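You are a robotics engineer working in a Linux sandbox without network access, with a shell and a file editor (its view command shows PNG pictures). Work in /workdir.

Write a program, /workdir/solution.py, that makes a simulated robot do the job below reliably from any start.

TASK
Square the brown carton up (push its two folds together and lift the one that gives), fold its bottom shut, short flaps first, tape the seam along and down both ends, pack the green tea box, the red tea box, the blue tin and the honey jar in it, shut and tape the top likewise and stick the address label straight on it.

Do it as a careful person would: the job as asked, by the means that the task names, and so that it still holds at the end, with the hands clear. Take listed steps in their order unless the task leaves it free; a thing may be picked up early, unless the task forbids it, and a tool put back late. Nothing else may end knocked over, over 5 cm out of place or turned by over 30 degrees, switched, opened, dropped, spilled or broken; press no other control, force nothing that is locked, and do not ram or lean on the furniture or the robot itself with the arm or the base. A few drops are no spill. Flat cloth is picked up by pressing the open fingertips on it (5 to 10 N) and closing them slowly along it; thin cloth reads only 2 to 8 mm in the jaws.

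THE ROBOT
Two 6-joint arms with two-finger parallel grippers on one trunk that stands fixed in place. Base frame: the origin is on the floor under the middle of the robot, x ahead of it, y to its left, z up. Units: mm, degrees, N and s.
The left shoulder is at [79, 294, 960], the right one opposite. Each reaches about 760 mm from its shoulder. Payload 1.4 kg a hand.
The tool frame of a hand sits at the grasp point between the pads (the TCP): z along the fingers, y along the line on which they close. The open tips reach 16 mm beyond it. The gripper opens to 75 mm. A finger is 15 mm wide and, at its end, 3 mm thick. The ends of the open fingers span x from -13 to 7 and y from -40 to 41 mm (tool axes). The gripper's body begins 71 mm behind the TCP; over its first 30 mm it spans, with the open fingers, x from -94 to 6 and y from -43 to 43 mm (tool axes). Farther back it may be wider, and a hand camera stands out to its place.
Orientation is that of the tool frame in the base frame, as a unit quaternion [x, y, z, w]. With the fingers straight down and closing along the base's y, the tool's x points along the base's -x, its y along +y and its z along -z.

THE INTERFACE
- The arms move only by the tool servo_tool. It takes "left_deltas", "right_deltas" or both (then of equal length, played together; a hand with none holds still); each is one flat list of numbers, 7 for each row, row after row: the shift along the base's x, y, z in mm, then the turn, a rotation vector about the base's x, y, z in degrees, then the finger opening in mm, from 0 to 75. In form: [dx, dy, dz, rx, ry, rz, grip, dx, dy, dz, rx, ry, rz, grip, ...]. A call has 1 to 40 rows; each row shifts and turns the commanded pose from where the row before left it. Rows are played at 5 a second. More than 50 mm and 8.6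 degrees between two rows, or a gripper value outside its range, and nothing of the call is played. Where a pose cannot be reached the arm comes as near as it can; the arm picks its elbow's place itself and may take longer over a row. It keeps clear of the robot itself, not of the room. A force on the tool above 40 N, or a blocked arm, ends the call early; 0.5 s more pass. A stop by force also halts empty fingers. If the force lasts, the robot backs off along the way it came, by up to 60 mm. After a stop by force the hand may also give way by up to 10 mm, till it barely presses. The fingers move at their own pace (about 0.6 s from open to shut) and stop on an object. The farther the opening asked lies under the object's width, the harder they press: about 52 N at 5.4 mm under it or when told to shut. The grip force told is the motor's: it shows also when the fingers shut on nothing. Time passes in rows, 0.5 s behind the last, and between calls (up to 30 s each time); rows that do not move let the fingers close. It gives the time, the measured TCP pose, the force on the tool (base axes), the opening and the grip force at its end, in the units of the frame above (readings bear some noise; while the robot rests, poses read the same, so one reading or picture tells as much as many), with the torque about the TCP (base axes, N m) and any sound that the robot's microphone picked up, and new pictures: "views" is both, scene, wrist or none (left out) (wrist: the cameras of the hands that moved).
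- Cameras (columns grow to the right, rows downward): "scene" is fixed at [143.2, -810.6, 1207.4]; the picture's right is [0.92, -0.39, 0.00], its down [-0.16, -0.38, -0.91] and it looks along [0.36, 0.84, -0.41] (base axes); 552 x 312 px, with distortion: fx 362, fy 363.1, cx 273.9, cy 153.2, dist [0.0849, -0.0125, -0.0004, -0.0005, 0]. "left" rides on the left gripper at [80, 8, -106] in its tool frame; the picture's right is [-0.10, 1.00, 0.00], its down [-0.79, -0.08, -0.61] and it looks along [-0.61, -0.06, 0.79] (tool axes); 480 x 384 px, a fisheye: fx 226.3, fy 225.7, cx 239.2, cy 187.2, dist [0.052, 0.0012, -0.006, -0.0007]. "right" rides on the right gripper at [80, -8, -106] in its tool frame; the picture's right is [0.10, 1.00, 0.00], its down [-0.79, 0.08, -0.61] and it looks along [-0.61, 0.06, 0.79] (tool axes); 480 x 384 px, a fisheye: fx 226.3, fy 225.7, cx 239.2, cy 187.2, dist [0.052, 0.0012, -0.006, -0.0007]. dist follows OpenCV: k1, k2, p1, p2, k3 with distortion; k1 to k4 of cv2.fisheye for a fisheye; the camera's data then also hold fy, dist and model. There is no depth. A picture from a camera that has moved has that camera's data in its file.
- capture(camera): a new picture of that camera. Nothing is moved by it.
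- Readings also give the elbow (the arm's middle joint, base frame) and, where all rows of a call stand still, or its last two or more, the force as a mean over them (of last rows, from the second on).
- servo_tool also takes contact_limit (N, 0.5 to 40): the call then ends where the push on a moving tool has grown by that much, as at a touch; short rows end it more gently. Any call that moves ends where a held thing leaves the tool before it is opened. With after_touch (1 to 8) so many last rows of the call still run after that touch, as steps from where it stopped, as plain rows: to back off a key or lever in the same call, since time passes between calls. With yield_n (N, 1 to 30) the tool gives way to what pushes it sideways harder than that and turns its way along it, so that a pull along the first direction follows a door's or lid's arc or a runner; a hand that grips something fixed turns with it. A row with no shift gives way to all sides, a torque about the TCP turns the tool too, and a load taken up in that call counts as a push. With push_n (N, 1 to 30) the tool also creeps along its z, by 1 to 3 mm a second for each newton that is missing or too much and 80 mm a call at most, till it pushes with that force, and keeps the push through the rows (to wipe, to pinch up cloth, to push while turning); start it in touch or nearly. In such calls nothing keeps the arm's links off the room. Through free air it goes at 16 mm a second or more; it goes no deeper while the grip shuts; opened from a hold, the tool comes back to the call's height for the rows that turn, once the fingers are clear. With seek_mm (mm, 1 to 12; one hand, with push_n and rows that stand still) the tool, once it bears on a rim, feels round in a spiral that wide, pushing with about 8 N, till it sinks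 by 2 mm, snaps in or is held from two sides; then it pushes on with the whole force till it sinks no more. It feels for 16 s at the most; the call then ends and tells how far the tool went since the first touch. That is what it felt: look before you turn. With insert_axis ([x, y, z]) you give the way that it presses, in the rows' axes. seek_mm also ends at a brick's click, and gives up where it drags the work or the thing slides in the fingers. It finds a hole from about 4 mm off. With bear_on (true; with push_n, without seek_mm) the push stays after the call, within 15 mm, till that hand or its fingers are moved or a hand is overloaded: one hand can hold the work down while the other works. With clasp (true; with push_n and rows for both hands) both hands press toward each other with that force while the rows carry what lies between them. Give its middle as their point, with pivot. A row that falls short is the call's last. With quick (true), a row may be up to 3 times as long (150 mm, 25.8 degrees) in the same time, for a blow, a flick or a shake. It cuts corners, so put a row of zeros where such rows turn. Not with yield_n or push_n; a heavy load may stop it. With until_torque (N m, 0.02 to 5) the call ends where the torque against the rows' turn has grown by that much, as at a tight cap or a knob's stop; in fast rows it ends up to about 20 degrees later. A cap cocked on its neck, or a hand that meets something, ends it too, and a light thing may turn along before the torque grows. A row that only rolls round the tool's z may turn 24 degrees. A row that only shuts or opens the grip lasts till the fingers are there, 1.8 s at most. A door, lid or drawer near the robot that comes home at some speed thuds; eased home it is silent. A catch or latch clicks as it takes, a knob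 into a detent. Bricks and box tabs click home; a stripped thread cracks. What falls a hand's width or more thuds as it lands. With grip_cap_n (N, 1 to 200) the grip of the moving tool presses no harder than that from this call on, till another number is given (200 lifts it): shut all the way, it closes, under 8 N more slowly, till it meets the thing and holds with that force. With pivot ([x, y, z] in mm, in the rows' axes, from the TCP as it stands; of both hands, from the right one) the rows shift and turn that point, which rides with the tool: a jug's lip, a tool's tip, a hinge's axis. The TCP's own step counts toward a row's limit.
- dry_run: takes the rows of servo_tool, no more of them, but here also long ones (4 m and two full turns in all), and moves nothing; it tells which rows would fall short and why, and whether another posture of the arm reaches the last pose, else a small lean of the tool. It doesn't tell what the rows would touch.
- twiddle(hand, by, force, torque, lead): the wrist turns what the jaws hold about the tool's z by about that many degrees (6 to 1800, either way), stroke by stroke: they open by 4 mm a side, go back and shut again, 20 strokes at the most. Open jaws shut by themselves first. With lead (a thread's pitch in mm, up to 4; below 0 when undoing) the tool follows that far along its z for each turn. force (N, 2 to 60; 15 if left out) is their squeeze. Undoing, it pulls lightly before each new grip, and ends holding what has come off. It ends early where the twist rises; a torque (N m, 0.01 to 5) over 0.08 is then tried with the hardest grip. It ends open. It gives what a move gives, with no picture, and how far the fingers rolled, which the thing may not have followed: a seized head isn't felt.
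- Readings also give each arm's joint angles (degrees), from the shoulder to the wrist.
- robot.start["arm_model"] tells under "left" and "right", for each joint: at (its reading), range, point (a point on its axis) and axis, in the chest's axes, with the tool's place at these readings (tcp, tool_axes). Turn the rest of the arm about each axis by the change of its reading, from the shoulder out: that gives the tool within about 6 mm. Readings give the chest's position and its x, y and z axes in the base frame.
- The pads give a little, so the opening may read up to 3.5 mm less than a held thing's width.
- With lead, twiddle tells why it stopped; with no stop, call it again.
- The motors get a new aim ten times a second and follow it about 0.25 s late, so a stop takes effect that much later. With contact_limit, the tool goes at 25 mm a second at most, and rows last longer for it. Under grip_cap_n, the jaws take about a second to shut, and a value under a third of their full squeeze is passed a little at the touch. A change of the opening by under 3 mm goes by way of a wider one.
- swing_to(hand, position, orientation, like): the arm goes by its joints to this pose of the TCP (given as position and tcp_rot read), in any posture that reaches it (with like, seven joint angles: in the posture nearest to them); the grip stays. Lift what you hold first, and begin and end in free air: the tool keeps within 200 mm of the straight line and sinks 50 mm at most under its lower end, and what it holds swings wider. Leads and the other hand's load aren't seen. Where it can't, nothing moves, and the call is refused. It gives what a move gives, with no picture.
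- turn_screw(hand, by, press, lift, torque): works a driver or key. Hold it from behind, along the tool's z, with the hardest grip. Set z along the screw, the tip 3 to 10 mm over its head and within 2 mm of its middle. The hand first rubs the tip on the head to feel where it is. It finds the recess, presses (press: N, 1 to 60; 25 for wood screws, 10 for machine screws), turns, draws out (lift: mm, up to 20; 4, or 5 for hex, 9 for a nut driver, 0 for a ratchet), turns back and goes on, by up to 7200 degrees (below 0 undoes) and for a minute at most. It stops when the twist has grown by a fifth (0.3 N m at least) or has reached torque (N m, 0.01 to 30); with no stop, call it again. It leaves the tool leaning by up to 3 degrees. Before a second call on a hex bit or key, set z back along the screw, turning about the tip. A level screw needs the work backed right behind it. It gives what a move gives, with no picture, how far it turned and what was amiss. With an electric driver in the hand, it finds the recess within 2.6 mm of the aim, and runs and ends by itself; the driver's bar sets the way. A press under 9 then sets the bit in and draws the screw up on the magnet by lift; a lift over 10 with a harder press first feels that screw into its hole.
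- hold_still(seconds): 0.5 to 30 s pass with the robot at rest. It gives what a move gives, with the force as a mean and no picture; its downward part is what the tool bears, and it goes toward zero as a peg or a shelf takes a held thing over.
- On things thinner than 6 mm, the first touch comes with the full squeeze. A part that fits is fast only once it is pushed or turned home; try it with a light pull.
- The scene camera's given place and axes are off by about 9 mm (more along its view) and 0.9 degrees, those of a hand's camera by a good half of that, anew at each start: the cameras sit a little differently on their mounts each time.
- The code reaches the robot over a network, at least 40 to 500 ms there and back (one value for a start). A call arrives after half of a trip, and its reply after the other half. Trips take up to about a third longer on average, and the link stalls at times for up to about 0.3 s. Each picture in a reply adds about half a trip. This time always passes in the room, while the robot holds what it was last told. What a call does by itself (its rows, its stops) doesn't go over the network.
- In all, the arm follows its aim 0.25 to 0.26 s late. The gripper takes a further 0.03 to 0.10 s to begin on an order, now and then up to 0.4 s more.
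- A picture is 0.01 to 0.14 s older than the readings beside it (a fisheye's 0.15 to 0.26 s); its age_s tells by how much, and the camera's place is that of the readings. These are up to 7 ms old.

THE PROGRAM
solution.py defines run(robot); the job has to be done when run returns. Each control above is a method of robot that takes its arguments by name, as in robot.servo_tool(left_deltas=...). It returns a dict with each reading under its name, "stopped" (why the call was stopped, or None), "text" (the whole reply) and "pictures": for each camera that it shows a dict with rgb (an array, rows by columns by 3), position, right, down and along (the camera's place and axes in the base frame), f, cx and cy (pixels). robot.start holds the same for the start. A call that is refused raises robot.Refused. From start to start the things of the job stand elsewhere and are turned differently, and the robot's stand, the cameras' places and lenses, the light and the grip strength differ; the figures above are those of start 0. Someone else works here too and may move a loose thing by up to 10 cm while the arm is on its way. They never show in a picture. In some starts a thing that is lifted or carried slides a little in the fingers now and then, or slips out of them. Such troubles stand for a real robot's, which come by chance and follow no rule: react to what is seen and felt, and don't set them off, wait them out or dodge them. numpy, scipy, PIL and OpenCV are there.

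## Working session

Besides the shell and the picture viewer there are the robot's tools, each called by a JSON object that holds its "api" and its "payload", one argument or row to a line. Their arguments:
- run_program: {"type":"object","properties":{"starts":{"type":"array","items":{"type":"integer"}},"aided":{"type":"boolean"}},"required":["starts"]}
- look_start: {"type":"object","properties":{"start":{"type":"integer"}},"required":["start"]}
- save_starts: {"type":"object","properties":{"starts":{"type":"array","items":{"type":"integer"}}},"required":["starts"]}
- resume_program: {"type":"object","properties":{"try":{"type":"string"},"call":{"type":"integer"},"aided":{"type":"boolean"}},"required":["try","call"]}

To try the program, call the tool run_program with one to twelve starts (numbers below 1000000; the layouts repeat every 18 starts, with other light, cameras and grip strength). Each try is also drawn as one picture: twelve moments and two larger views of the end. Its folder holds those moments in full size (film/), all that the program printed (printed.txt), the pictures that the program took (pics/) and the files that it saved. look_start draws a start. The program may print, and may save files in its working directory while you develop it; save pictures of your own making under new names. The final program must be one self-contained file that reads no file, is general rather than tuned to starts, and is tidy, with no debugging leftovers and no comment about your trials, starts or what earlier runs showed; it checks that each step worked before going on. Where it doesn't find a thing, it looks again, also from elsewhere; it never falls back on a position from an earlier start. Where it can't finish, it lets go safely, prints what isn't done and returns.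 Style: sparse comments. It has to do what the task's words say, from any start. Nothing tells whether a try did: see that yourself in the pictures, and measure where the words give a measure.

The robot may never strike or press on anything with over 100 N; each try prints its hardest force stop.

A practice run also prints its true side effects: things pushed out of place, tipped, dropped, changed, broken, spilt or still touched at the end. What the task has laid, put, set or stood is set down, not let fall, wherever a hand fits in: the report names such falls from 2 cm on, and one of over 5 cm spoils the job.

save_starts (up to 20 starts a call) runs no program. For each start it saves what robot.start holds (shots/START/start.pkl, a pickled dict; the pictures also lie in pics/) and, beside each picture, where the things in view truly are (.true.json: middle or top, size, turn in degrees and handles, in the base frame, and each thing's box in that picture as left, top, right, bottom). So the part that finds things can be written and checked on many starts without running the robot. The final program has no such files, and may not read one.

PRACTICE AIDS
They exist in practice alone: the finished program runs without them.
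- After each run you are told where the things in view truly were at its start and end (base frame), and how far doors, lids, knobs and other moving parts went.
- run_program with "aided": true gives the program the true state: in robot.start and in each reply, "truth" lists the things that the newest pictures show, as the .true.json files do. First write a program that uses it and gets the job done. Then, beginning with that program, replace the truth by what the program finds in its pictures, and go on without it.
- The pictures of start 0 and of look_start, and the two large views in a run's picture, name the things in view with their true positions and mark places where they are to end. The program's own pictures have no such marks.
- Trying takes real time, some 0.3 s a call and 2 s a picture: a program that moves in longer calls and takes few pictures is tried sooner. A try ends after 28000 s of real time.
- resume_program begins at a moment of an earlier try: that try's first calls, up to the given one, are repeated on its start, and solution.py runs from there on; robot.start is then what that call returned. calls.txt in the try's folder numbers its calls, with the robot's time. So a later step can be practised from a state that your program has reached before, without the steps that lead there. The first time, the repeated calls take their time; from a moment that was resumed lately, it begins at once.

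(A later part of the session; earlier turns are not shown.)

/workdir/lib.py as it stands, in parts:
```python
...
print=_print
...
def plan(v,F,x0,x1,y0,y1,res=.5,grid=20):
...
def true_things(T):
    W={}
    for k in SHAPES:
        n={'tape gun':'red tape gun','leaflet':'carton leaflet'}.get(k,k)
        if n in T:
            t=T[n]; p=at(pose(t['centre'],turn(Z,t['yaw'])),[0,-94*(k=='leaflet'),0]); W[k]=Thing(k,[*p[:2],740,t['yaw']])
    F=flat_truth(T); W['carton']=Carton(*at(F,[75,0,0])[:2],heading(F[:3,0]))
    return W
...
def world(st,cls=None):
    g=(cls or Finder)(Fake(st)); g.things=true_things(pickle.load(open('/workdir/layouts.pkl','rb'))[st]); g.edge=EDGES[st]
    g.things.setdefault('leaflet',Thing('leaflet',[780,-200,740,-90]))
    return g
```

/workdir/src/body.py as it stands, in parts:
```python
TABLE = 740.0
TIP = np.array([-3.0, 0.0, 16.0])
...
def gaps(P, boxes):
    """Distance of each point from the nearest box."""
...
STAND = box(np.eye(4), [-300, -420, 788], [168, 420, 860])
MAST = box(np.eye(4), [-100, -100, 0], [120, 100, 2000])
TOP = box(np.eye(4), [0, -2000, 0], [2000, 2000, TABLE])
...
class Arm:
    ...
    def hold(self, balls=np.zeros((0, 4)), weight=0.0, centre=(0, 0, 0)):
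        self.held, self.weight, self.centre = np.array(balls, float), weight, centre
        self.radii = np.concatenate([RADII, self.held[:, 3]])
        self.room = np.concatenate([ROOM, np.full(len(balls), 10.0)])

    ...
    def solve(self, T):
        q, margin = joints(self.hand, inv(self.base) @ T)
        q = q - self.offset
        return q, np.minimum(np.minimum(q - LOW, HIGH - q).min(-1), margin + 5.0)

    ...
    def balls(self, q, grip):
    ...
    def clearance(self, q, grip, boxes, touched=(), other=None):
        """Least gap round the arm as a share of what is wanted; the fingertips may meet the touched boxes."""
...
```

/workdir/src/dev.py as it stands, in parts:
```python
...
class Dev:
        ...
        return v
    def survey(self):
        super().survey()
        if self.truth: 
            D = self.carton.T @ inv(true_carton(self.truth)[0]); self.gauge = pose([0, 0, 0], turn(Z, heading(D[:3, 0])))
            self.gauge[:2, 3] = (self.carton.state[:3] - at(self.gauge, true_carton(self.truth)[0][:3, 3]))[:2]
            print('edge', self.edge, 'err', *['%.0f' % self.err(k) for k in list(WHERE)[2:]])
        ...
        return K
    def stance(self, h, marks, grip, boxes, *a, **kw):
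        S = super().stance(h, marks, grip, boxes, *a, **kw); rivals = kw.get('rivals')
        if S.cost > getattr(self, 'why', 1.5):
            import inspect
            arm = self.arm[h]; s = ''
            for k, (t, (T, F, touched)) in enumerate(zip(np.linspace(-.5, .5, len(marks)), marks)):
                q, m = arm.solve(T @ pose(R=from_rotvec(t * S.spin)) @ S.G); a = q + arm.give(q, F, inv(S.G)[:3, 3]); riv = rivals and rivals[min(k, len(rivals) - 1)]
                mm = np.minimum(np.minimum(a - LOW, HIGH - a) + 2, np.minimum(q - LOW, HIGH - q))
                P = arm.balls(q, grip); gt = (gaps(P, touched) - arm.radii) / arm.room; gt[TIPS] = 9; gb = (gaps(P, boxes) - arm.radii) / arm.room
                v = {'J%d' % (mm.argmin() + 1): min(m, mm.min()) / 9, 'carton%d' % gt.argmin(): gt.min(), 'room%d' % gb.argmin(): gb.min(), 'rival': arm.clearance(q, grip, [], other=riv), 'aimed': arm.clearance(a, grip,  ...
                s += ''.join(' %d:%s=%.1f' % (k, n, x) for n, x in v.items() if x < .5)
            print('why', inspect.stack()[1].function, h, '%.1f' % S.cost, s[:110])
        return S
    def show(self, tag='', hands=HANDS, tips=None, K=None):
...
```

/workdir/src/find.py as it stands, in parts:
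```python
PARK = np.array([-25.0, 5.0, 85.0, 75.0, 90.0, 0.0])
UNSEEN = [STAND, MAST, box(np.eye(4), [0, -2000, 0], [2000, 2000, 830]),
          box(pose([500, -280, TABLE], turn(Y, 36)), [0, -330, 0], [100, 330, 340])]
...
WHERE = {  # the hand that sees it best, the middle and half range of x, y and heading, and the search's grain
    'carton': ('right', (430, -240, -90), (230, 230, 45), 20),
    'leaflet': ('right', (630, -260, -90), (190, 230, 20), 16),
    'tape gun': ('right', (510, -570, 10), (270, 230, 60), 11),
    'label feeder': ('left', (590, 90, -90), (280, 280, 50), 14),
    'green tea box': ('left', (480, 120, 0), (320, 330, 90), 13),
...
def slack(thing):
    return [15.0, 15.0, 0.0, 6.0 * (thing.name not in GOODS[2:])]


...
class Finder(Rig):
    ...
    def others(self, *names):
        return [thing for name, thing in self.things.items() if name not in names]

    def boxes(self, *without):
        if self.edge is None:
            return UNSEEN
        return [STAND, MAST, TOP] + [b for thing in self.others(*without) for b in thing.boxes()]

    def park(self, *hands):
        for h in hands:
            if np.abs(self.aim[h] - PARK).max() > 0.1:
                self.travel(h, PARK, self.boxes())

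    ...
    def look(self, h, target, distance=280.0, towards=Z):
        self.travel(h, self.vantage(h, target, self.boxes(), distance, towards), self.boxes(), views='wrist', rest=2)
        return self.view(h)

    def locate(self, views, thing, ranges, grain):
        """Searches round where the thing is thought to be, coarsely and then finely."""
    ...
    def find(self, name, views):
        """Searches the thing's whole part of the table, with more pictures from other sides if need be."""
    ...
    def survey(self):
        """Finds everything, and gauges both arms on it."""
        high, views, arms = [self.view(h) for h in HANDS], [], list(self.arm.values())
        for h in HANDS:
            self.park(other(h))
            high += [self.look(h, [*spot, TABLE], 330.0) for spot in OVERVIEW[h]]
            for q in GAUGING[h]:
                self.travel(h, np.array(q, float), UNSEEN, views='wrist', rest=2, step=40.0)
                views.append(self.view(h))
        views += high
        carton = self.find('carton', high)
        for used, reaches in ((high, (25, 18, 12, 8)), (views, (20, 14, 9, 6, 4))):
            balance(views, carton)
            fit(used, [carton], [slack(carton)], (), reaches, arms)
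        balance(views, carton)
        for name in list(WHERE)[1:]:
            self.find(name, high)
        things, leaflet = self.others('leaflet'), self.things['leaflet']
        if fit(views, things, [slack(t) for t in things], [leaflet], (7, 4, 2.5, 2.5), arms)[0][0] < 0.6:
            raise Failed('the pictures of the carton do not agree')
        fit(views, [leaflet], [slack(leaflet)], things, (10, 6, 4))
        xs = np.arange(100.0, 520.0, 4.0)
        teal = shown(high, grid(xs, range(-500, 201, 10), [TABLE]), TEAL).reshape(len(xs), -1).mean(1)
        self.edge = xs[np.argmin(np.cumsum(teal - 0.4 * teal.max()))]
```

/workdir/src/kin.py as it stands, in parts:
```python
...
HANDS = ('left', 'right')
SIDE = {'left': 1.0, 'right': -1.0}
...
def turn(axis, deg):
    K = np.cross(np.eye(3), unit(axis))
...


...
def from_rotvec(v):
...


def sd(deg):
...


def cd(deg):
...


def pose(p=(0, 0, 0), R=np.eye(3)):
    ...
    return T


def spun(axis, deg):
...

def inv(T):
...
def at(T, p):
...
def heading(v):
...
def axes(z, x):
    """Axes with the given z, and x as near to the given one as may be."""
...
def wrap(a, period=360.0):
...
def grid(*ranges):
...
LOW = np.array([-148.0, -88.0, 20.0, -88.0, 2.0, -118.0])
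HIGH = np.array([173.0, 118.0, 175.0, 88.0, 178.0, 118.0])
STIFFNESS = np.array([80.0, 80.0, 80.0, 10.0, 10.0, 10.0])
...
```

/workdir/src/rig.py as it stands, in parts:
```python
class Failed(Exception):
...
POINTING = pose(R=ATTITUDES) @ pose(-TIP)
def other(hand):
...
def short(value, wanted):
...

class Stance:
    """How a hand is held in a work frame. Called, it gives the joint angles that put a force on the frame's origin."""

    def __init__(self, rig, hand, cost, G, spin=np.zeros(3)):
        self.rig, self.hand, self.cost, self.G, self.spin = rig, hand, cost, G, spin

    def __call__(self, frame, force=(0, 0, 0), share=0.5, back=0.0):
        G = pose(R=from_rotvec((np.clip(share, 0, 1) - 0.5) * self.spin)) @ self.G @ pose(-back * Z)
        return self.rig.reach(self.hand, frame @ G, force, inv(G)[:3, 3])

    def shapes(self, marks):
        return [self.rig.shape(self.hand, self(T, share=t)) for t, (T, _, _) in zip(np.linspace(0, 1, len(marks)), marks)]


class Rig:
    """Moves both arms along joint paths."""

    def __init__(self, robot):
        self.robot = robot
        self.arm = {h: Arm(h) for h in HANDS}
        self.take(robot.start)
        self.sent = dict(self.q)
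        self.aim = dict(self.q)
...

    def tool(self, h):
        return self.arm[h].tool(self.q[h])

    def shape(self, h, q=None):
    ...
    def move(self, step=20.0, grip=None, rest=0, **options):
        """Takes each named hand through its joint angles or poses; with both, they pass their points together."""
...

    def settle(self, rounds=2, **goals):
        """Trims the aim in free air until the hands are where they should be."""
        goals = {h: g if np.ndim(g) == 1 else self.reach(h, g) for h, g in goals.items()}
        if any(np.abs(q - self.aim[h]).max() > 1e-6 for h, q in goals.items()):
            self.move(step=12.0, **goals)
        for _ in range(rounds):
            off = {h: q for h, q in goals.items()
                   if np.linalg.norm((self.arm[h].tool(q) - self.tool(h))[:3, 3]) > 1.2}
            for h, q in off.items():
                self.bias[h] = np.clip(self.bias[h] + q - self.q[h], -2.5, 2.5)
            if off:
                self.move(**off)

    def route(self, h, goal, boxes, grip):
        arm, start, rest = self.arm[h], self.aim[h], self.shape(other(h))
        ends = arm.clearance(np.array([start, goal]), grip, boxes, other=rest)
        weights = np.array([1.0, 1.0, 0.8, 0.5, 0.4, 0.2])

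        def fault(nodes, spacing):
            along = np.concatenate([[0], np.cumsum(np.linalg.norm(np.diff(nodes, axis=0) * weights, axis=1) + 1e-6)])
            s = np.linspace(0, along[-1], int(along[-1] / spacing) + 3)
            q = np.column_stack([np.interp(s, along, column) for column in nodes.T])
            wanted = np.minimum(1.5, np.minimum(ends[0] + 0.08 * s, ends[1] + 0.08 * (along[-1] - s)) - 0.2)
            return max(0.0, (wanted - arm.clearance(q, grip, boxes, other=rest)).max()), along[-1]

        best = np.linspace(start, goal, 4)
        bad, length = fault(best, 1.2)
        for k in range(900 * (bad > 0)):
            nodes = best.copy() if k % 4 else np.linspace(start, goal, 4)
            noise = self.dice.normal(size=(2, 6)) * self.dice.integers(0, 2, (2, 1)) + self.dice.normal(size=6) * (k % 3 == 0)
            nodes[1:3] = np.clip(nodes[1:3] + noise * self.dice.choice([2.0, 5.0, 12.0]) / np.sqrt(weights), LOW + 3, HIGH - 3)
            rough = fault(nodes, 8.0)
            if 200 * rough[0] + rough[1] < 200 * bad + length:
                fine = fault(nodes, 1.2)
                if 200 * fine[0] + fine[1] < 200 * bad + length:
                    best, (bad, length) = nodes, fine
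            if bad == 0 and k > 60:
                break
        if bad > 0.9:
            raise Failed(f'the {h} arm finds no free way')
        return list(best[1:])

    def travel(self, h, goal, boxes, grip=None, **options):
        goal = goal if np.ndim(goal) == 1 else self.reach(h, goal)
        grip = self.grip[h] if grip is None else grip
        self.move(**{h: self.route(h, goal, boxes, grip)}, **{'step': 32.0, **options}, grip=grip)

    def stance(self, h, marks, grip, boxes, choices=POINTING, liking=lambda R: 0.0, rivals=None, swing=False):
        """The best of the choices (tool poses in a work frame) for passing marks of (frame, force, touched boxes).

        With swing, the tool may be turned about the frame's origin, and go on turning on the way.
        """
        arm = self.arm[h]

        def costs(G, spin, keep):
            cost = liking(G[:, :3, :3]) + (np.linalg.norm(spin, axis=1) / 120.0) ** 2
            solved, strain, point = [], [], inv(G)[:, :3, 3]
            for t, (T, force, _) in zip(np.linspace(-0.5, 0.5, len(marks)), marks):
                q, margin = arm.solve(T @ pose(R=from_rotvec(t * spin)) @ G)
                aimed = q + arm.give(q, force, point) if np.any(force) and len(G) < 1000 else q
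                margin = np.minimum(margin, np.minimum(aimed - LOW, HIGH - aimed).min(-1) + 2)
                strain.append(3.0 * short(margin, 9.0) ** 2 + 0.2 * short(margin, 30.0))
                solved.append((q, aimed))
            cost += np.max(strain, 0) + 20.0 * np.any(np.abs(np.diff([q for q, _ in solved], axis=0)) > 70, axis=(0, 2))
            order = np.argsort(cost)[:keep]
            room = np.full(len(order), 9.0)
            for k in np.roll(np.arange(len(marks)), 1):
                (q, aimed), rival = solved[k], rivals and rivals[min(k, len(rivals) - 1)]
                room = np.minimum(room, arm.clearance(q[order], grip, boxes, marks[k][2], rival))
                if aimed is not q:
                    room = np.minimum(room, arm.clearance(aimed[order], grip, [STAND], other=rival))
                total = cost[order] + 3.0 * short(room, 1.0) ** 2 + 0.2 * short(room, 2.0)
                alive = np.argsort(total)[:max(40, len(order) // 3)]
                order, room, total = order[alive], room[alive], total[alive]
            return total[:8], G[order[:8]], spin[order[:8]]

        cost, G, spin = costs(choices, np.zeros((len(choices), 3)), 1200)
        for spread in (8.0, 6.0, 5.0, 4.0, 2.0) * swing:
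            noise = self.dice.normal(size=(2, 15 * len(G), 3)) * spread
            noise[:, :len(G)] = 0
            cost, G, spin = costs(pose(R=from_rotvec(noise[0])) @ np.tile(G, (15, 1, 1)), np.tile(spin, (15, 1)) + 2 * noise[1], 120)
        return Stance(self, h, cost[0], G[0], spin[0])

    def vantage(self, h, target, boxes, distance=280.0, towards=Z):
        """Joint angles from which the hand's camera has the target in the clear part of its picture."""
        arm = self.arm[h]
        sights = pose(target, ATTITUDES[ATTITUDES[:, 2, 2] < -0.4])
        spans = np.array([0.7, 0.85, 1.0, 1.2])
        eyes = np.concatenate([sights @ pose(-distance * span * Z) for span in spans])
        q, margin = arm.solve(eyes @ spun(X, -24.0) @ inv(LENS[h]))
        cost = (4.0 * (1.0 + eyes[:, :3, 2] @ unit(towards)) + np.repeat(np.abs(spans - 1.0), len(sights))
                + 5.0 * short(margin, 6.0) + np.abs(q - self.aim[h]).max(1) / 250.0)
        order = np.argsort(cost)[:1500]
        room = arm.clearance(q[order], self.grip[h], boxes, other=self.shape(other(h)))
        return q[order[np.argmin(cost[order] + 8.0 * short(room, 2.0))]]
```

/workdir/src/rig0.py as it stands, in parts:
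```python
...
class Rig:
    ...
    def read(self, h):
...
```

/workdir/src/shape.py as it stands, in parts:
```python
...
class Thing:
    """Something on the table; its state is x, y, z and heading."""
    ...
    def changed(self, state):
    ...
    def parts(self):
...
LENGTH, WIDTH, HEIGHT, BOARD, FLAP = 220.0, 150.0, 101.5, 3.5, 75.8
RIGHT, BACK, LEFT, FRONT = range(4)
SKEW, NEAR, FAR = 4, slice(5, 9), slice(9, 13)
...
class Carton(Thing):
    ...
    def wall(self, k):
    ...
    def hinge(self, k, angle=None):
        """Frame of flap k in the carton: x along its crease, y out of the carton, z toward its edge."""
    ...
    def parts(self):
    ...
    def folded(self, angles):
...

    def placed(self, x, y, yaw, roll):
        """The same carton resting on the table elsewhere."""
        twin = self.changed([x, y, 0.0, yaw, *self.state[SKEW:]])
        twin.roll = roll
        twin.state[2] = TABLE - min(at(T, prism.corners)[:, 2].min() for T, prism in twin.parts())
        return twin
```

```bash
cd /workdir
python3 - <<'E'
import re
p='src/rig.py'; s=open(p).read()
a=s.index('class Stance:'); b=s.index('class Rig:')
s=s[:a]+'''def strain(margin):
    return 3.0 * short(margin, 9.0) ** 2 + 0.2 * short(margin, 30.0)


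def squeeze(room):
    return 3.0 * short(room, 1.0) ** 2 + 0.2 * short(room, 2.0)


class Stance:
    """How a hand is held in a work frame. Called, it gives the joint angles that put a force on the frame's origin."""

    def __init__(self, rig, hand, grip, cost, G, spin=np.zeros(3)):
        self.rig, self.hand, self.grip, self.cost, self.G, self.spin = rig, hand, grip, cost, G, spin
        self.arm, self.point = rig.arm[hand], inv(G)[:3, 3]

    def __call__(self, frame, force=(0, 0, 0), share=0.0, back=0.0):
        G = pose(R=from_rotvec((np.clip(share, 0, 1) - 0.5) * self.spin)) @ self.G @ pose(-back * Z)
        return self.rig.reach(self.hand, frame @ G, force, self.point)

    def shapes(self, marks):
        return [(self.arm.balls(self.arm.solve(T @ pose(R=from_rotvec(t * self.spin)) @ self.G)[0], self.grip), self.arm.radii)
                for t, (T, _, _) in zip(np.linspace(-0.5, 0.5, len(marks)), marks)]

    def lag(self, frame):
        """How far the hand stays behind the frame, with what the gears give unread."""
        q, aim = self.rig.q[self.hand], self.rig.aim[self.hand]
        return frame[:3, 3] - at(self.arm.tool(q + 0.1 * (q - aim)), self.point)

    def lack(self, frame, way):
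        """The further force that way which would make up for the lag."""
        give = np.radians(self.arm.give(self.rig.q[self.hand], way, self.point))
        return self.lag(frame) @ way / (1100.0 * give ** 2 @ STIFFNESS)

    def approach(self, far, near=None):
        self.rig.travel(self.hand, far, self.grip)
        self.rig.settle(**{self.hand: far if near is None else near})


'''+s[b:]
s=s.replace('''    def tool(self, h):
''','''    def boxes(self, *without):
        return [STAND, MAST, TOP]

    def tool(self, h):
''')
s=s.replace('''    def settle(self, rounds''','''    def wait(self, seconds):
        self.take(self.robot.hold_still(seconds=seconds))

    def jaws(self, h, grip, **options):
        self.move(grip=grip, rest=2, **{h: self.aim[h]}, **options)
        return self.now[h + '_opening']

    def withdraw(self, *hands, back=30.0):
        """Takes the force off the hands and draws them back along their fingers."""
        self.move(12.0, **{h: [self.q[h], self.tool(h) @ pose(-back * Z)] for h in hands})

    def settle(self, rounds''')
s=s.replace('''    def travel(self, h, goal, boxes, grip=None, **options):''','''    def travel(self, h, goal, grip=None, **options):''')
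s=s.replace("self.route(h, goal, boxes, grip)}","self.route(h, goal, grip)}").replace('''    def route(self, h, goal, boxes, grip):
        arm, start, rest = self.arm[h], self.aim[h], self.shape(other(h))''','''    def route(self, h, goal, grip):
        arm, start, rest, boxes = self.arm[h], self.aim[h], self.shape(other(h)), self.boxes()''')
s=s.replace("def stance(self, h, marks, grip, boxes, choices=POINTING, liking=lambda R: 0.0, rivals=None, swing=False):","def stance(self, h, marks, grip, choices=POINTING, liking=lambda R: 0.0, rivals=None, swing=False, without=('carton',)):")
s=s.replace('''        arm = self.arm[h]

        def costs''','''        arm, boxes = self.arm[h], self.boxes(*without)

        def costs''')
s=s.replace("solved, strain, point = [], [], inv(G)[:, :3, 3]","solved, margins, point = [], [], inv(G)[:, :3, 3]")
s=s.replace('''                margin = np.minimum(margin, np.minimum(aimed - LOW, HIGH - aimed).min(-1) + 2)
                strain.append(3.0 * short(margin, 9.0) ** 2 + 0.2 * short(margin, 30.0))
''','''                margins.append(np.minimum(margin, np.minimum(aimed - LOW, HIGH - aimed).min(-1) + 2))
''').replace("np.max(strain, 0)","strain(np.min(margins, 0))")
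s=s.replace("room = np.minimum(room, arm.clearance(aimed[order], grip, [STAND], other=rival))","room = np.minimum(room, arm.clearance(aimed[order], grip, [STAND], other=rival) + 1.0)")
s=s.replace("total = cost[order] + 3.0 * short(room, 1.0) ** 2 + 0.2 * short(room, 2.0)","total = cost[order] + squeeze(room)")
s=s.replace("Stance(self, h, cost[0]","Stance(self, h, grip, cost[0]")
s=s.replace("def vantage(self, h, target, boxes, distance","def vantage(self, h, target, distance").replace("self.grip[h], boxes, other=self.shape(other(h)))","self.grip[h], self.boxes(), other=self.shape(other(h)))")
open(p,'w').write(s)

p='src/find.py'; s=open(p).read()
s=s.replace("self.travel(h, PARK, self.boxes())","self.travel(h, PARK)").replace("self.travel(h, self.vantage(h, target, self.boxes(), distance, towards), self.boxes(), views='wrist', rest=2)","self.travel(h, self.vantage(h, target, distance, towards), views='wrist', rest=2)").replace("np.array(q, float), UNSEEN, views","np.array(q, float), views")
s=s.replace("return [STAND, MAST, TOP] + [b for","return [STAND, MAST] + [TOP] * ('table' not in without) + [b for")
s=s.replace('''    def survey(self):''','''    def match(self, views, guesses, spread, enough):
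        """The first of the guesses that can be fitted to the pictures, near where it stands or else farther off."""
        name, tried = guesses[0].name, []
        grain, turns = (WHERE[name][3], WHERE[name][2][2]) if name in WHERE else (12, 45)
        for ranges in (None, (30, 30, min(turns, 10)), (120, 120, turns)):
            for guess in guesses:
                thing = guess.changed(guess.state)
                if ranges:
                    self.locate(views, thing, ranges, grain)
                share, count = fit(views, [thing], [spread], self.others(name), (14, 9, 6, 4, 2.5))[0]
                tried.append((share * (count >= 7), thing))
                if tried[-1][0] > enough + 0.2:
                    return thing
        share, thing = max(tried, key=lambda t: t[0])
        return thing if share > enough else None

    def review(self, guesses, hands, spread=None, enough=0.4, distance=230.0):
        """Looks at a thing again, from elsewhere if need be, and notes how it stands now."""
        name, centre = guesses[0].name, guesses[0].state[:3]
        for wider, side in ((1.0, -0.2 * X), (1.4, -0.6 * X), (1.4, 0.3 * X)):
            views = []
            for h in sorted(hands, key=lambda h: np.linalg.norm(self.tool(h)[:3, 3] - centre)):
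                for lean in ([0.9 * SIDE[h]] if len(hands) > 1 else [0.4, -0.2]):
                    views.append(self.look(h, centre, wider * distance, Z + side + lean * Y))
            thing = self.match(views, guesses, spread or slack(guesses[0]), enough)
            if thing:
                self.things[name] = thing
                return thing
        raise Failed(f'the {name} is not where it should be')

    def survey(self):''')
open(p,'w').write(s)

p='src/shape.py'; s=open(p).read()
s=s.replace('''    def placed(self, x''','''    def sheared(self, skew):
        """The same carton with its front wall left where it is."""
        state = self.state.copy()
        state[:3] = at(self.T, WIDTH / 2 * (turn(Z, skew) - turn(Z, state[SKEW]))[:, 0])
        state[SKEW] = skew
        return self.changed(state)

    def reversed(self):
        """The same carton, told from its other end."""
        order = np.array([RIGHT, FRONT, LEFT, BACK])
        twin = self.changed([*self.state[:SKEW], 180.0 - self.state[SKEW], *self.state[FAR][order], *self.state[NEAR][order]])
        twin.roll = wrap(self.roll + 180.0)
        return twin

    @property
    def place(self):
        return np.array([*self.state[[0, 1, 3]], self.roll])

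    def placed(self, x''')
open(p,'w').write(s)

p='src/dev.py'; s=open(p).read()
s=s.replace('''    def stance(self, h, marks, grip, boxes, *a, **kw):
        S = super().stance(h, marks, grip, boxes, *a, **kw); rivals = kw.get('rivals')''','''    def stance(self, h, marks, grip, *a, **kw):
        S = super().stance(h, marks, grip, *a, **kw); rivals = kw.get('rivals'); boxes = self.boxes(*kw.get('without', ['carton']))''').replace("[STAND], other=riv)}","[STAND], other=riv) + 1}")
s=s.replace("            print('why', inspect.stack()[1].function, h, '%.1f' % S.cost, s[:110])\n","            S.why = s[:90]\n")
s=s.replace("            import inspect\n","")
s+='''
import inspect
_approach = Stance.approach
def approach(S, *a):
    if hasattr(S, 'why'): print('why', inspect.stack()[1].function, S.hand[0], '%.1f' % S.cost, S.why)
    _approach(S, *a)
Stance.approach = approach
'''
open(p,'w').write(s)
E
cat > src/carton.py <<'E'


def tips(attitudes, point=TIP):
    return pose(R=np.array(attitudes)) @ pose(-np.asarray(point, float))


def lifted(T, height):
    return pose(height * Z) @ T


END = {'left': LEFT, 'right': RIGHT}
PINS = tips([axes([0.35, sd(tilt), -cd(tilt)], -X) for tilt in range(28, 41, 2)])
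HOOKS = tips([axes([-sd(28), lean, -cd(28)], -Y) for lean in (0, -0.15, 0.15, -0.3, 0.3)], TIP - 39 * Y)
FORKS = {h: tips([turn(X, roll) @ axes(s * X, Y) @ turn(Y, lean) for roll in range(0, 360, 15) for lean in range(-50, 41, 5)])
         for h, s in SIDE.items()}
PINCHES = {s: pose(R=np.array([turn(Y, s * lean) @ axes(-Z, c * X) for lean in range(0, 115, 5) for c in (1, -1)])) for s in (1, -1)}
STRIP = np.array([22.0, -125.0, 4.0])
BENCH = np.array([380.0, -150.0, -52.0])


def ground(carton):
    """Frame on the table under the middle of the lying carton's front wall."""
    return pose([*at(carton.T, carton.wall(FRONT)[:3, 3])[:2], TABLE], turn(Z, carton.state[3]))


def on_fold(skew):
    """Where the hooked fingertip is as the right fold rises, and its force, in the ground frame."""
    risen = min(1.0, skew / 30.0)
    out, up = np.array([cd(skew), 0, sd(skew)]), np.array([-sd(skew), 0, cd(skew)])
    return pose([110, -102, 5 * risen - 2] + (150 - 10 * risen) * out - 4 * risen * up), 2.5 * risen * up - 5 * (1 - risen) * X


def on_flap(carton, k, angle, off=0.0):
    """A frame with the carton's axes on the outside of a short flap, and the way into the flap."""
    H = carton.T @ carton.hinge(k, angle)
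    return pose(at(H, [0, 4.5 + off, 59]) + 18.0 * carton.T[:3, 1], carton.T[:3, :3]), -H[:3, 1]


class Folder(Finder):
    """Squares, moves and folds the carton."""

    def inspect(self, *guesses, flaps=3.0):
        spread = [12.0, 12.0, 2.0, 5.0, 4.0] + [flaps] * 4 + [2.0] * 4
        return self.review(guesses or [self.carton], HANDS, spread, 0.45, 320.0)

    def spot(self, wish, shapes, foot, probes=(), sway=(120.0, 120.0, 25.0)):
        """An x, y and heading near those wished that leaves the shapes clear, the foot on the table and the
        probes of (hand, tool pose, opening) within reach; all are given for x, y and heading 0."""
        P = np.vstack([at(T, prism.rim[::2]) for shape in shapes for T, prism in shape.parts()])
        boxes, best = self.boxes('carton', 'table'), wish
        for scale in (1.2, 0.3, 0.08):
            tried = best + grid(*[np.linspace(-scale, scale, n) for n in (9, 9, 7)]) * sway
            M = pose(tried * [1, 1, 0], turn(Z, tried[:, 2]))
            put = lambda points: points @ np.swapaxes(M[:, :3, :3], 1, 2) + M[:, None, :3, 3]
            cost = (((tried - wish) / sway) ** 2).sum(1) + squeeze((put(foot)[..., 0].min(1) - self.edge) / 20.0)
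            cost += sum(squeeze(gaps(put(P), [b]).min(1) / 15.0) for b in boxes)
            for h, T, grip in probes:
                q, margin = self.arm[h].solve(M @ T)
                cost += strain(margin) + squeeze(self.arm[h].clearance(q, grip, boxes))
            best = tried[cost.argmin()]
        return best

    def clasp(self, stages, frame, force, choices, grips, liking):
        """Plans pressing the carton between both hands through the stages; gives the cost and the deed."""
        stances = {}
        for h in HANDS:
            marks = [(frame(h, c, 0.0), SIDE[h] * force * c.T[:3, 0], c.boxes() + [TOP]) for c in stages[::2]]
            stances[h] = self.stance(h, marks, grips[h], choices[h], lambda R: liking(h, R), swing=not grips[h],
                                     without=('carton', 'table'))

        def aims(h, k, off=0.0, push=0.0):
            return stances[h](frame(h, stages[k], off), SIDE[h] * push * stages[k].T[:3, 0], k / last)

        def deed():
            for h in HANDS:
                stances[h].approach(aims(h, 0, 20.0), aims(h, 0, 9.0))
            self.move(6.0, **{h: [aims(h, 0), aims(h, 0, push=force)] for h in HANDS})
            self.move(10.0, **{h: [aims(h, k, push=force) for k in range(1, len(stages))] for h in HANDS})
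            self.move(6.0, **{h: [aims(h, last, off) for off in (0.0, 9.0, 22.0)] for h in HANDS})
            self.things['carton'] = stages[-1]
            self.inspect(stages[-1], stages[0])

        last = len(stages) - 1
        return sum(s.cost for s in stances.values()), deed

    def stages(self, place, lift):
        stages = [self.carton.placed(*p) for p in np.linspace(self.carton.place, place, 7)[[0, *range(7), 6]]]
        for stage in stages[1:-1]:
            stage.state[2] += lift
        return stages

    def slides(self, place):
        """Ways of sliding the flat carton by its two folds."""
        for v in (-100, -50, 0, 50):
            def frame(h, carton, off, v=v):
                return ground(carton) @ pose([75 - SIDE[h] * (189 + min(off, 9.0)), v, 2 * max(off, 9.0) - 19])
            yield self.clasp(self.stages(place, 0.0), frame, 3.0, dict.fromkeys(HANDS, POINTING), dict.fromkeys(HANDS, 0),
                             lambda h, R: 3 * (1 + R[:, 2, 2]) + 0.5 * np.abs(R[:, 0, 0]) + abs(v) / 500)

    def carries(self, place):
        """Ways of carrying the carton by its end walls; to roll it, one hand's spread fingers turn it."""
        rolled = abs(place[3] - self.carton.roll) > 1.0
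        stages = self.stages(place, 18.0 if rolled else 10.0)
        up = 25.0 * np.sign(stages[0].T[2, 2] + stages[-1].T[2, 2])
        for driver in HANDS if rolled else [None]:
            def frame(h, carton, off, driver=driver):
                T = carton.T @ pose([-SIDE[h] * (116.5 + off), 0, up])
                return T if h == driver else pose(T[:3, 3], turn(Z, carton.state[3]))
            yield self.clasp(stages, frame, 8.0 if rolled else 5.0, {h: FORKS[h] if h == driver else POINTING for h in HANDS},
                             {h: 40 * (h == driver) for h in HANDS}, lambda h, R: 1 - SIDE[h] * R[:, 0, 2])

    def make_room(self):
        """Slides the flat carton to where it can be opened."""
        carton = self.carton
        flat = carton.placed(0, 0, 0, 90.0)
        F = ground(flat)
        probes = [('left', F @ pose(STRIP - 15 * Z) @ PINS[2], 0), ('right', F @ pose(8 * X) @ on_fold(0)[0] @ HOOKS[0], 75)]
        shapes = [flat, flat.sheared(60), flat.sheared(128)]
        goal = self.spot(carton.place[:3], shapes, at(F, [STRIP]), probes)
        if np.abs((goal - carton.place[:3]) * [1, 1, 3]).max() > 10.0:
            min(self.slides([*goal, 90.0]), key=lambda plan: plan[0])[1]()

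    def erect(self, height):
        """Holds the lower layer at its left, pushes the right fold toward it, lifts that and leans the walls over."""
        carton = self.carton
        F, first = ground(carton), carton.state[SKEW] * (carton.state[SKEW] > 8.0)
        R, strip = F[:3, :3], F @ pose(STRIP)
        swept = lambda skew: carton.sheared(skew).boxes() + [TOP]
        pin = self.stance('left', [(strip @ pose(-8 * Y), -8 * Z, swept(a)) for a in (30, 45, 60, 90)], 0, PINS,
                          lambda R: -R[:, 1, 2], without=('carton', 'table'))
        hook = self.stance('right', [(F @ pose(8 * X) @ on_fold(a)[0], -2 * R[:, 0], []) for a in (0, 30, 60, 90, 135)], 75, HOOKS,
                           lambda R: np.abs(R[:, 1, 2]), without=('carton', 'table'))
        arc = lambda a, force=None: hook(F @ on_fold(a)[0], R @ (on_fold(a)[1] if force is None else force))
        pin.approach(pin(strip @ pose([0, -11, 25])), pin(strip @ pose([0, -10, height])))
        self.move(3.0, left=[pin(strip @ pose([0, 2, height])), pin(strip @ pose([0, 6, -3]))])
        self.move(5.0, left=pin(strip @ pose([0, 5, 0]), -8 * Z))
        outside = F @ pose(11 * X) @ on_fold(first)[0]
        hook.approach(hook(outside, back=35.0), hook(outside, back=8.0))
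        self.move(5.0, right=[hook(outside), arc(first)])
        reached = first
        for skew in [a for a in (0, 15, 30, 50, 70, 95, 118) if a >= first]:
            self.move(8.0, right=[arc(a) for a in np.linspace(reached, skew, 6)[1:]])
            reached = skew
            self.show('arc %d %s %s' % (skew, hook.lag(F @ on_fold(skew)[0]) @ R, pin.lag(strip) @ R), [])
            if np.linalg.norm(hook.lag(F @ on_fold(skew)[0])) > 40.0:
                break
        else:
            self.move(5.0, right=arc(reached, [-1.5, 0, -4]))
            self.withdraw('left')
            self.move(4.0, right=[arc(a, [-1, 0, -4]) for a in range(120, 151, 5)])
            self.wait(16.0)
            self.show('held', ['right'], K=F)
            self.move(6.0, right=[arc(a, np.array([-1, 0, -4]) * max(0, a - 110) / 30) for a in range(140, 79, -10)])
        self.withdraw(*HANDS if reached < 118 else ['right'])
        self.things['carton'] = carton.sheared(90.0)
        self.inspect(*[carton.sheared(a) for a in sorted((2.1, 12, 25, 40, 55, 72, 90), key=lambda a: abs(a - 0.75 * reached))])

    def square(self):
        for height in (5.0, 5.0, 7.0, 3.0, 5.0):
            if self.carton.state[SKEW] < 8.0:
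                self.make_room()
            self.erect(height)
            if self.carton.state[SKEW] > 83.0:
                return
        raise Failed('the carton does not stay square')

    def bench(self, carton):
        """Where the carton is to stand while it is shut and taped."""
        standing = carton.placed(0, 0, 0, carton.roll)
        return self.spot(BENCH, [standing], grid((-95, 95), (-65, 65), [0]), sway=(80.0, 60.0, 12.0))

    def roll(self, by):
        """Rolls the carton a quarter turn about its length, as far toward its bench as is easy."""
        before, roll = self.carton.place[:3], self.carton.roll + by
        shapes = [self.carton.placed(0, 0, 0, a) for a in (roll, roll - by / 2)]
        bench, plans = self.bench(shapes[0]), []
        for share in (1.0, 0.5, 0.0):
            goal = self.spot(before + share * (bench - before), shapes, grid((-95, 95), (-65, 65), [0]))
            plans += [(cost + 1.5 * (1 - share), deed) for cost, deed in self.carries([*goal, roll])]
        min(plans, key=lambda plan: plan[0])[1]()
        if self.carton.roll != roll:
            raise Failed('the carton did not roll over')

    def align(self):
        for _ in range(3):
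            goal = self.bench(self.carton)
            if np.abs((goal - self.carton.place[:3]) * [1, 1, 3]).max() < 14.0:
                break
            next(self.carries([*goal, 0.0]))[1]()

    def fold_ends(self):
        """Folds both short flaps in at once; the right hand stays on its flap."""
        carton, stances, rivals = self.carton, {}, None
        angle = lambda h, t: carton.state[5 + END[h]] * (1 - t) + 95.0 * t
        for h in HANDS[::-1]:
            marks = [(T, 3.7 * way, carton.folded({END[g]: angle(g, t) for g in HANDS}).boxes())
                     for t in np.linspace(0, 1, 5) for T, way in [on_flap(carton, END[h], angle(h, t))]]
            if h == 'right':
                marks[-1][2].extend(carton.folded({FRONT: a}).boxes()[FRONT] for a in (25, 50, 78))
            stances[h] = self.stance(h, marks, 0, liking=lambda R: 1 + SIDE[h] * R[:, 0, 0], rivals=rivals, swing=True)
            rivals = stances[h].shapes(marks)

        def aims(h, t, force=0.0, off=0.0):
            T, way = on_flap(carton, END[h], angle(h, t), off)
            return stances[h](T, force * way, t)

        for h in HANDS:
            stances[h].approach(aims(h, 0, off=20.0), aims(h, 0, off=8.0))
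        force = dict.fromkeys(HANDS, 2.2)
        for t in [*np.linspace(0.08, 1, 8), 1]:
            self.move(8.0, **{h: aims(h, t, force[h]) for h in HANDS})
            force = {h: np.clip(force[h] + stances[h].lack(*on_flap(carton, END[h], angle(h, t))), 0, 8) for h in HANDS}
        self.show('ends %s' % np.array(list(force.values())))
        if max(force.values()) > 7.9:
            raise Failed('a short flap does not fold')
        self.move(10.0, left=[aims('left', t, force['left'] * max(0, 2.5 * t - 1.5)) for t in np.linspace(1, 0.5, 6)]
                  + [aims('left', 0.5, off=20.0)])
        self.things['carton'] = carton.folded({LEFT: 55.0, RIGHT: 95.0})

    def tuck(self):
        """Creases the left short flap so far that it stays level by itself."""
        carton, first, last = self.carton, 50.0, 150.0

        def press(angle, force, off=0.0):
            T, way = on_flap(carton, LEFT, angle, off)
            return T, force * (0.6 * way - Z) / (0.6 - way[2])

        marks = [(*press(a, 3.5), carton.folded({LEFT: a}).boxes()) for a in np.linspace(first, last, 5)]
        stance = self.stance('left', marks, 0, liking=lambda R: 1 + R[:, 2, 2], rivals=[self.shape('right')], swing=True)
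        aims = lambda angle, *how: stance(*press(angle, *how), (angle - first) / (last - first))
        stance.approach(aims(first, 0, 15.0), aims(first, 0, 8.0))
        self.move(8.0, left=[aims(a, min(4.3, 0.5 + (a - first) / 12)) for a in np.linspace(first, last, 10)])
        self.wait(9.0)
        self.show('deep')
        self.move(10.0, left=[aims(a, max(0, a - 110) / 13, 3.0) for a in np.linspace(last, 90, 6)] + [aims(85, 0, 25.0)])
        self.things['carton'] = carton.folded({LEFT: 88.0})

    def twist(self, k):
        """Pinches a long flap at its left end and creases it, so that it stays half shut."""
        carton, end = self.carton, 1 if k == FRONT else -1
        frame = lambda angle: carton.T @ carton.hinge(k, angle) @ pose([102 * end, 0, 63])
        angles = np.linspace(carton.state[5 + k], 78.0, 13)
        rest = [b for i, b in enumerate(carton.boxes()) if i != k]
        marks = [(frame(a), -5 * Z, rest) for a in angles[::3]]
        stance = self.stance('left', marks, 30, PINCHES[end], rivals=[self.shape('right')])
        stance.approach(stance(frame(angles[0]), back=45.0))
        self.move(10.0, left=stance(frame(angles[0])))
        held = self.jaws('left', 0.0) > 1.0
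        if held:
            self.move(8.0, left=[stance(frame(a), -5 * Z) for a in angles])
            self.wait(8.0)
            self.show('twist %.1f %s' % (self.now['left_opening'], stance.lag(frame(78.0))), [])
            held = np.linalg.norm(stance.lag(frame(78.0))) < 25.0
            self.move(8.0, left=[stance(frame(a), -force * Z) for a, force in ((76, 5), (66, 3), (56, 1.5), (46, 0))])
            self.things['carton'] = carton.folded({k: 45.0})
        self.jaws('left', 24.0)
        self.withdraw('left', back=45.0)
        if not held:
            raise Failed('a long flap does not fold')

    def shut(self):
        self.fold_ends()
        self.tuck()
        self.twist(FRONT)
        self.withdraw('right', back=45.0)
        self.park('right')
        self.twist(BACK)
        self.inspect(self.carton.folded({RIGHT: 88.0}), flaps=8.0)
E
cat > src/tape.py <<'E'


AXIS = 29.0
ROLLER = np.array([141.5, -50.5, AXIS])
HANDLE = pose([-48, -17.5, AXIS], axes([sd(20), 0, -cd(20)], X))
GUN = np.array([(x, -17.5, AXIS, 20) for x in (-135, -100, -65)] + [(110, -25, AXIS, 26)]
               + [(36 + 30 * cd(a), 8 + 30 * sd(a), AXIS, 30) for a in range(0, 360, 60)]
               + [(*ROLLER[:2], z, 12) for z in (12, 44)])
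FLATS = tips([turn(Y, lean) @ axes(-Z, c * X) for lean in range(-60, 61, 5) for c in (1, -1)])
SEAM = np.array([  # the roller's way round the carton: x, z, its course, the gun's lean and the force on the card
    (125.5, -2, 90, 0, 4), (125.5, 14, 90, 0, 4), (125.5, 30, 90, 0, 4), (125.5, 44, 90, 0, 2), (122, 57, 120, 0, 1.5),
    (114, 65, 150, 0, 2), (102, 67, 180, 0, 4), (88, 66, 180, 0, 8), (66, 66, 180, 0, 8), (44, 66, 180, 0, 8),
    (20, 66, 180, -8, 7), (-10, 66, 180, -18, 7), (-40, 66, 180, -30, 7), (-65, 66, 180, -40, 7), (-85, 66, 180, -48, 6),
    (-98, 66, 180, -52, 3), (-108, 66, 180, -55, 1.5), (-118, 61, 220, -55, 1.2), (-124, 52, 255, -55, 1.2),
    (-125.5, 38, 270, -55, 2.5), (-125.5, 17, 270, -55, 3.5), (-125.5, -5, 270, -55, 3.5)])
HANDOVER = 10


def on_seam(carton, x, z, course, lean, force):
    """The roller's frame, the way it goes and its force on the card."""
    R = carton.T[:3, :3] @ turn(Y, -course)
    return carton.T @ pose([x, 0, z], axes(-Y, -Z) @ turn(Z, -lean)), R[:, 0], force * R[:, 2]


class Taper(Folder):
    """Tapes the carton's seam."""

    def heard(self, sound):
        return any(line.startswith('heard') and sound in line for line in self.now['text'].split('\n'))

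    def on_gun(self, gun):
        """The hand's pose on the handle, turned as far as the wrist needs; the gun follows as the jaws shut."""
        poses = pose(at(gun.T, HANDLE[:3, 3]), turn(Z, np.arange(26.0)) @ gun.T[:3, :3] @ HANDLE[:3, :3])
        return poses[np.argmin(np.abs(np.maximum(self.arm['right'].solve(poses)[0][:, 5], 113.0) - 113.0))]

    def take_gun(self):
        T = self.on_gun(self.review([self.things['tape gun']], ['right'], enough=0.25))
        self.travel('right', lifted(T, 60.0), 65.0)
        self.settle(right=lifted(T, 36.0))
        self.settle(right=T)
        if abs(self.jaws('right', 0.0) - 22.0) > 5.0:
            raise Failed('the tape gun is not in the hand')
        self.arm['right'].hold(np.column_stack([at(inv(HANDLE), GUN[:, :3]), GUN[:, 3]]), 4.0, at(inv(HANDLE), [15, -5, AXIS]))
        self.move(10.0, right=lifted(T, 80.0))
        del self.things['tape gun']
        self.rest = T
        return Stance(self, 'right', 22.0, 0.0, pose(-ROLLER) @ HANDLE)

    def leave_gun(self):
        T = self.rest
        self.travel('right', lifted(T, 60.0), step=25.0)
        self.settle(right=lifted(T, 25.0))
        self.move(6.0, right=lifted(T, -2.0))
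        self.arm['right'].hold()
        self.move(right=T)
        self.jaws('right', 60.0)
        self.move(right=lifted(T, 60.0))
        gun = T @ inv(HANDLE)
        self.things['tape gun'] = Thing('tape gun', [*gun[:2, 3], TABLE, heading(gun[:, 0])])

    def clamp(self, rivals):
        """Presses both long flaps shut with the left hand's spread fingers."""
        carton = self.carton
        angles = np.linspace(min(carton.state[[5 + BACK, 5 + FRONT]]), 90.0, 5)
        frame = lambda angle, off=0.0: carton.T @ pose([-15, 0, HEIGHT / 2 + BOARD + 60 * cd(angle) + off])
        span = lambda angle: min(75.0, 2 * (76.75 - 60 * sd(angle)))
        marks = [(frame(a, 3.0), -force * Z, carton.folded({BACK: a, FRONT: a}).boxes()) for a, force in zip(angles, np.linspace(2, 10, 5))]
        stance = self.stance('left', marks, span(angles[0]), FLATS, lambda R: 1 + R[:, 2, 2], rivals=[None] * 4 + rivals)
        stance.approach(stance(frame(angles[0], 25.0)), stance(frame(angles[0], 10.0)))
        for angle, (_, force, _) in zip(angles, marks):
            self.move(10.0, span(angle), left=stance(frame(angle), force))
        self.jaws('left', 20.0)
        self.things['carton'] = carton.folded(dict.fromkeys(range(4), 90.0))
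        return stance, frame(90.0)

    def steady(self, rivals):
        """Moves the left hand from the seam to beside the tape."""
        carton = self.carton
        choices = np.concatenate([spun(Z, az) @ FLATS for az in range(45, 136, 15)])
        plans = [(self.stance('left', [(T, -10 * Z, carton.boxes())] * len(rivals), 44, choices, lambda R: 1 + R[:, 2, 2], rivals=rivals), T)
                 for T in carton.T @ pose(grid((-40, -10, 20), [56], [HEIGHT / 2 + BOARD + 1]))]
        stance, T = min(plans, key=lambda plan: plan[0].cost)
        self.withdraw('left')
        stance.approach(stance(lifted(T, 20.0)), stance(lifted(T, 8.0)))
        self.move(10.0, left=[stance(T), stance(T, -10 * Z)])
        return stance, T

    def tape(self):
        gun = self.take_gun()
        carton, drag, veer = self.carton, 1.2, 0.0
        along, across = carton.T[:3, 0], carton.T[:3, 1]
        rivals = gun.shapes([on_seam(carton, *row) for row in SEAM])
        stay, spot = self.clamp([rivals[HANDOVER - 1]])

        def run(row, pull):
            T, way, force = on_seam(carton, *row)
            force = force + pull * way + veer * across
            self.move(6.0, right=gun(T, force), left=stay(spot, -10 * Z - 0.6 * (force @ along) * along))
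            self.show('%d %d %.1f %s %s' % (row[0], row[1], pull, (gun.lag(T) @ carton.T[:3, :3]).round(), 'r' * self.heard('rip')), [])
            return T, way

        start = lambda off: gun(on_seam(carton, SEAM[0, 0] + off, *SEAM[0, 1:])[0])
        gun.grip = 0.0
        gun.approach(start(35.0), start(15.0))
        run(SEAM[0], 0.0)
        for k, row in enumerate(SEAM[1:], 1):
            if k == HANDOVER:
                stay, spot = self.steady(rivals[HANDOVER - 1::2])
            T, way = run(row, drag)
            drag = np.clip(drag + 0.7 * gun.lack(T, way), 0.0, 4.0)
            veer = np.clip(veer + 0.5 * gun.lack(T, across), -1.5, 1.5)
        for lean, force in ((-42, 3.5), (-30, 3.5), (-24, 4.5), (-18, 5.5)):
            run([*SEAM[-1, :3], lean, force], 0.5 * drag)
            if self.heard('snap'):
                break
        else:
            raise Failed('the tape is not cut')
        self.move(8.0, right=[gun(on_seam(carton, x, *SEAM[-1, 1:3], lean, 0)[0]) for x in (-132, -165)], left=stay(spot, -10 * Z))
        self.withdraw('left')
        self.park('left')
        self.leave_gun()
        self.inspect()
E
cat > fake.py <<'E'
import sys,os,io
from lib import *
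import lib
class Dry(Dev,[c for n,c in lib.__dict__.items() if n in('Folder','Taper','Packer')][-1]):
    def review(s,guesses,hands,spread=None,enough=0,distance=230.):
        s.view=lambda h:None; s.match=lambda v,g,*a:g[0]
        return super().review(guesses,hands,spread,enough,distance)
    def show(s,*a,**k): pass
    def note(s,r): pass
    def heard(s,x): return True
    def jaws(s,h,grip,**k):
        super().jaws(h,grip,**k); return s.width if hasattr(s,'width') else 22
    def reach(s,h,T,force=(0,0,0),point=(0,0,0)):
        q=super().reach(h,T,force,point); s.real[tuple(q.round(4))]=super().reach(h,T); return q
    def take(s,r):
        super().take(r)
        if s.live: s.q={h:s.real.get(tuple(s.aim[h].round(4)),s.aim[h]) for h in HANDS}
    real={}
    def route(s,h,goal,grip):
        c=s.arm[h].clearance(goal,grip,[],other=s.shape(other(h)))
        if c<.3: lib.print('clash',inspect.stack()[3].function,inspect.stack()[4].function,h[0],'%.1f'%c)
        return super().route(h,goal,grip)
Stance.lag=lambda s,f:np.zeros(3)
def dry(st,f):
    out=[]; lib.print=lambda *a:out.append(' '.join(' '.join(map(str,a)).split()))
    g=world(st,Dry); t0=time.time()
    try: g.park(*HANDS); f(g)
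    except Failed as e:
        import traceback; lib.print('FAIL',e,*['%s:%d'%(t.name,t.lineno) for t in traceback.extract_tb(e.__traceback__) if 'src' in t.filename and 'rig' not in t.filename])
    return '%d cpu%.0f t%.0f '%(st,time.time()-t0,g.now['time_s'])+'; '.join(out).replace('why ','')
def each(f,starts=None):
    import multiprocessing as mp
    with mp.Pool(2) as p:
        for l in p.starmap(dry,[(s,f) for s in starts or [int(a) for a in sys.argv[1:]] or range(18)],1): print(l[:700])
E
cat > t.py <<'E'
from fake import *
def f(g):
    p=g.carton.place; g.make_room(); lib.print((g.carton.place-p)[:3].round()); g.erect(5); g.roll(-90); lib.print(g.carton.place[:3].round()); g.align(); lib.print(g.carton.place[:3].round())
each(f)
E
OMP_NUM_THREADS=1 python3 t.py
```

```text
0 cpu13 t166 [ 70. 54. -17.]; [ 448. -150. -54.]; [ 428. -150. -53.]
1 cpu9 t169 [ 76. 47. -17.]; [ 502. -152. -108.]; [ 383. -153. -52.]
2 cpu9 t160 [137. -22. -29.]; [ 354. -167. -49.]; [ 354. -167. -49.]
3 cpu11 t173 [ 83. 23. -38.]; [ 555. -108. -103.]; [ 442. -150. -53.]
4 cpu10 t163 [182. 26. -38.]; [ 429. -128. -102.]; [ 365. -149. -52.]
5 cpu10 t172 [ 50. -7. -16.]; [ 509. -64. -106.]; [ 394. -150. -52.]
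6 cpu11 t177 [153. 18. -18.]; [ 483. -107. -110.]; [ 380. -150. -52.]
7 cpu10 t164 [ 56. -16. -14.]; [ 495. -182. -107.]; [ 383. -158. -51.]
8 cpu9 t151 [ 86. -29. -18.]; [ 510. -150. -58.]; FAIL the right arm cannot reach [ 579. -281. 898.] align:189 deed:76 aims:72
9 cpu4 t42 deed l 8.0 0:room55=-0.3 1:room56=-0.3 2:room48=0.1 3:room48=0.1 4:carton19=-0.0 4:room48=-0.5; [113. -9. -34.]; erect l 4.2 0:room56=-0.2 1:room56=-0.2 2:room56=-0.2 3:room56=-0.2; FAIL the left arm cannot reach [ 407. -260. 761.] erect:135
10 cpu9 t146 [135. -47. -33.]; [ 378. -150. -51.]; [ 378. -150. -51.]
11 cpu10 t177 [-23. -27. -34.]; [ 543. -285. -119.]; [ 491. -207. -57.]
12 cpu10 t177 [173. 9. -26.]; [ 475. -200. -108.]; [ 401. -168. -53.]
13 cpu10 t168 [ 20. -27. -4.]; [ 453. -150. -54.]; [ 432. -150. -53.]
14 cpu9 t169 [ 32. 7. -22.]; [ 442. -166. -53.]; [ 422. -150. -53.]
15 cpu9 t177 [ 34. -19. -12.]; [ 512. -250. -124.]; [ 396. -151. -52.]
16 cpu11 t169 [ 43. 20. -20.]; [ 532. -222. -121.]; [ 426. -160. -53.]
17 cpu13 t164 [ 83. 44. -22.]; [ 475. -135. -73.]; [ 394. -150. -52.]
```

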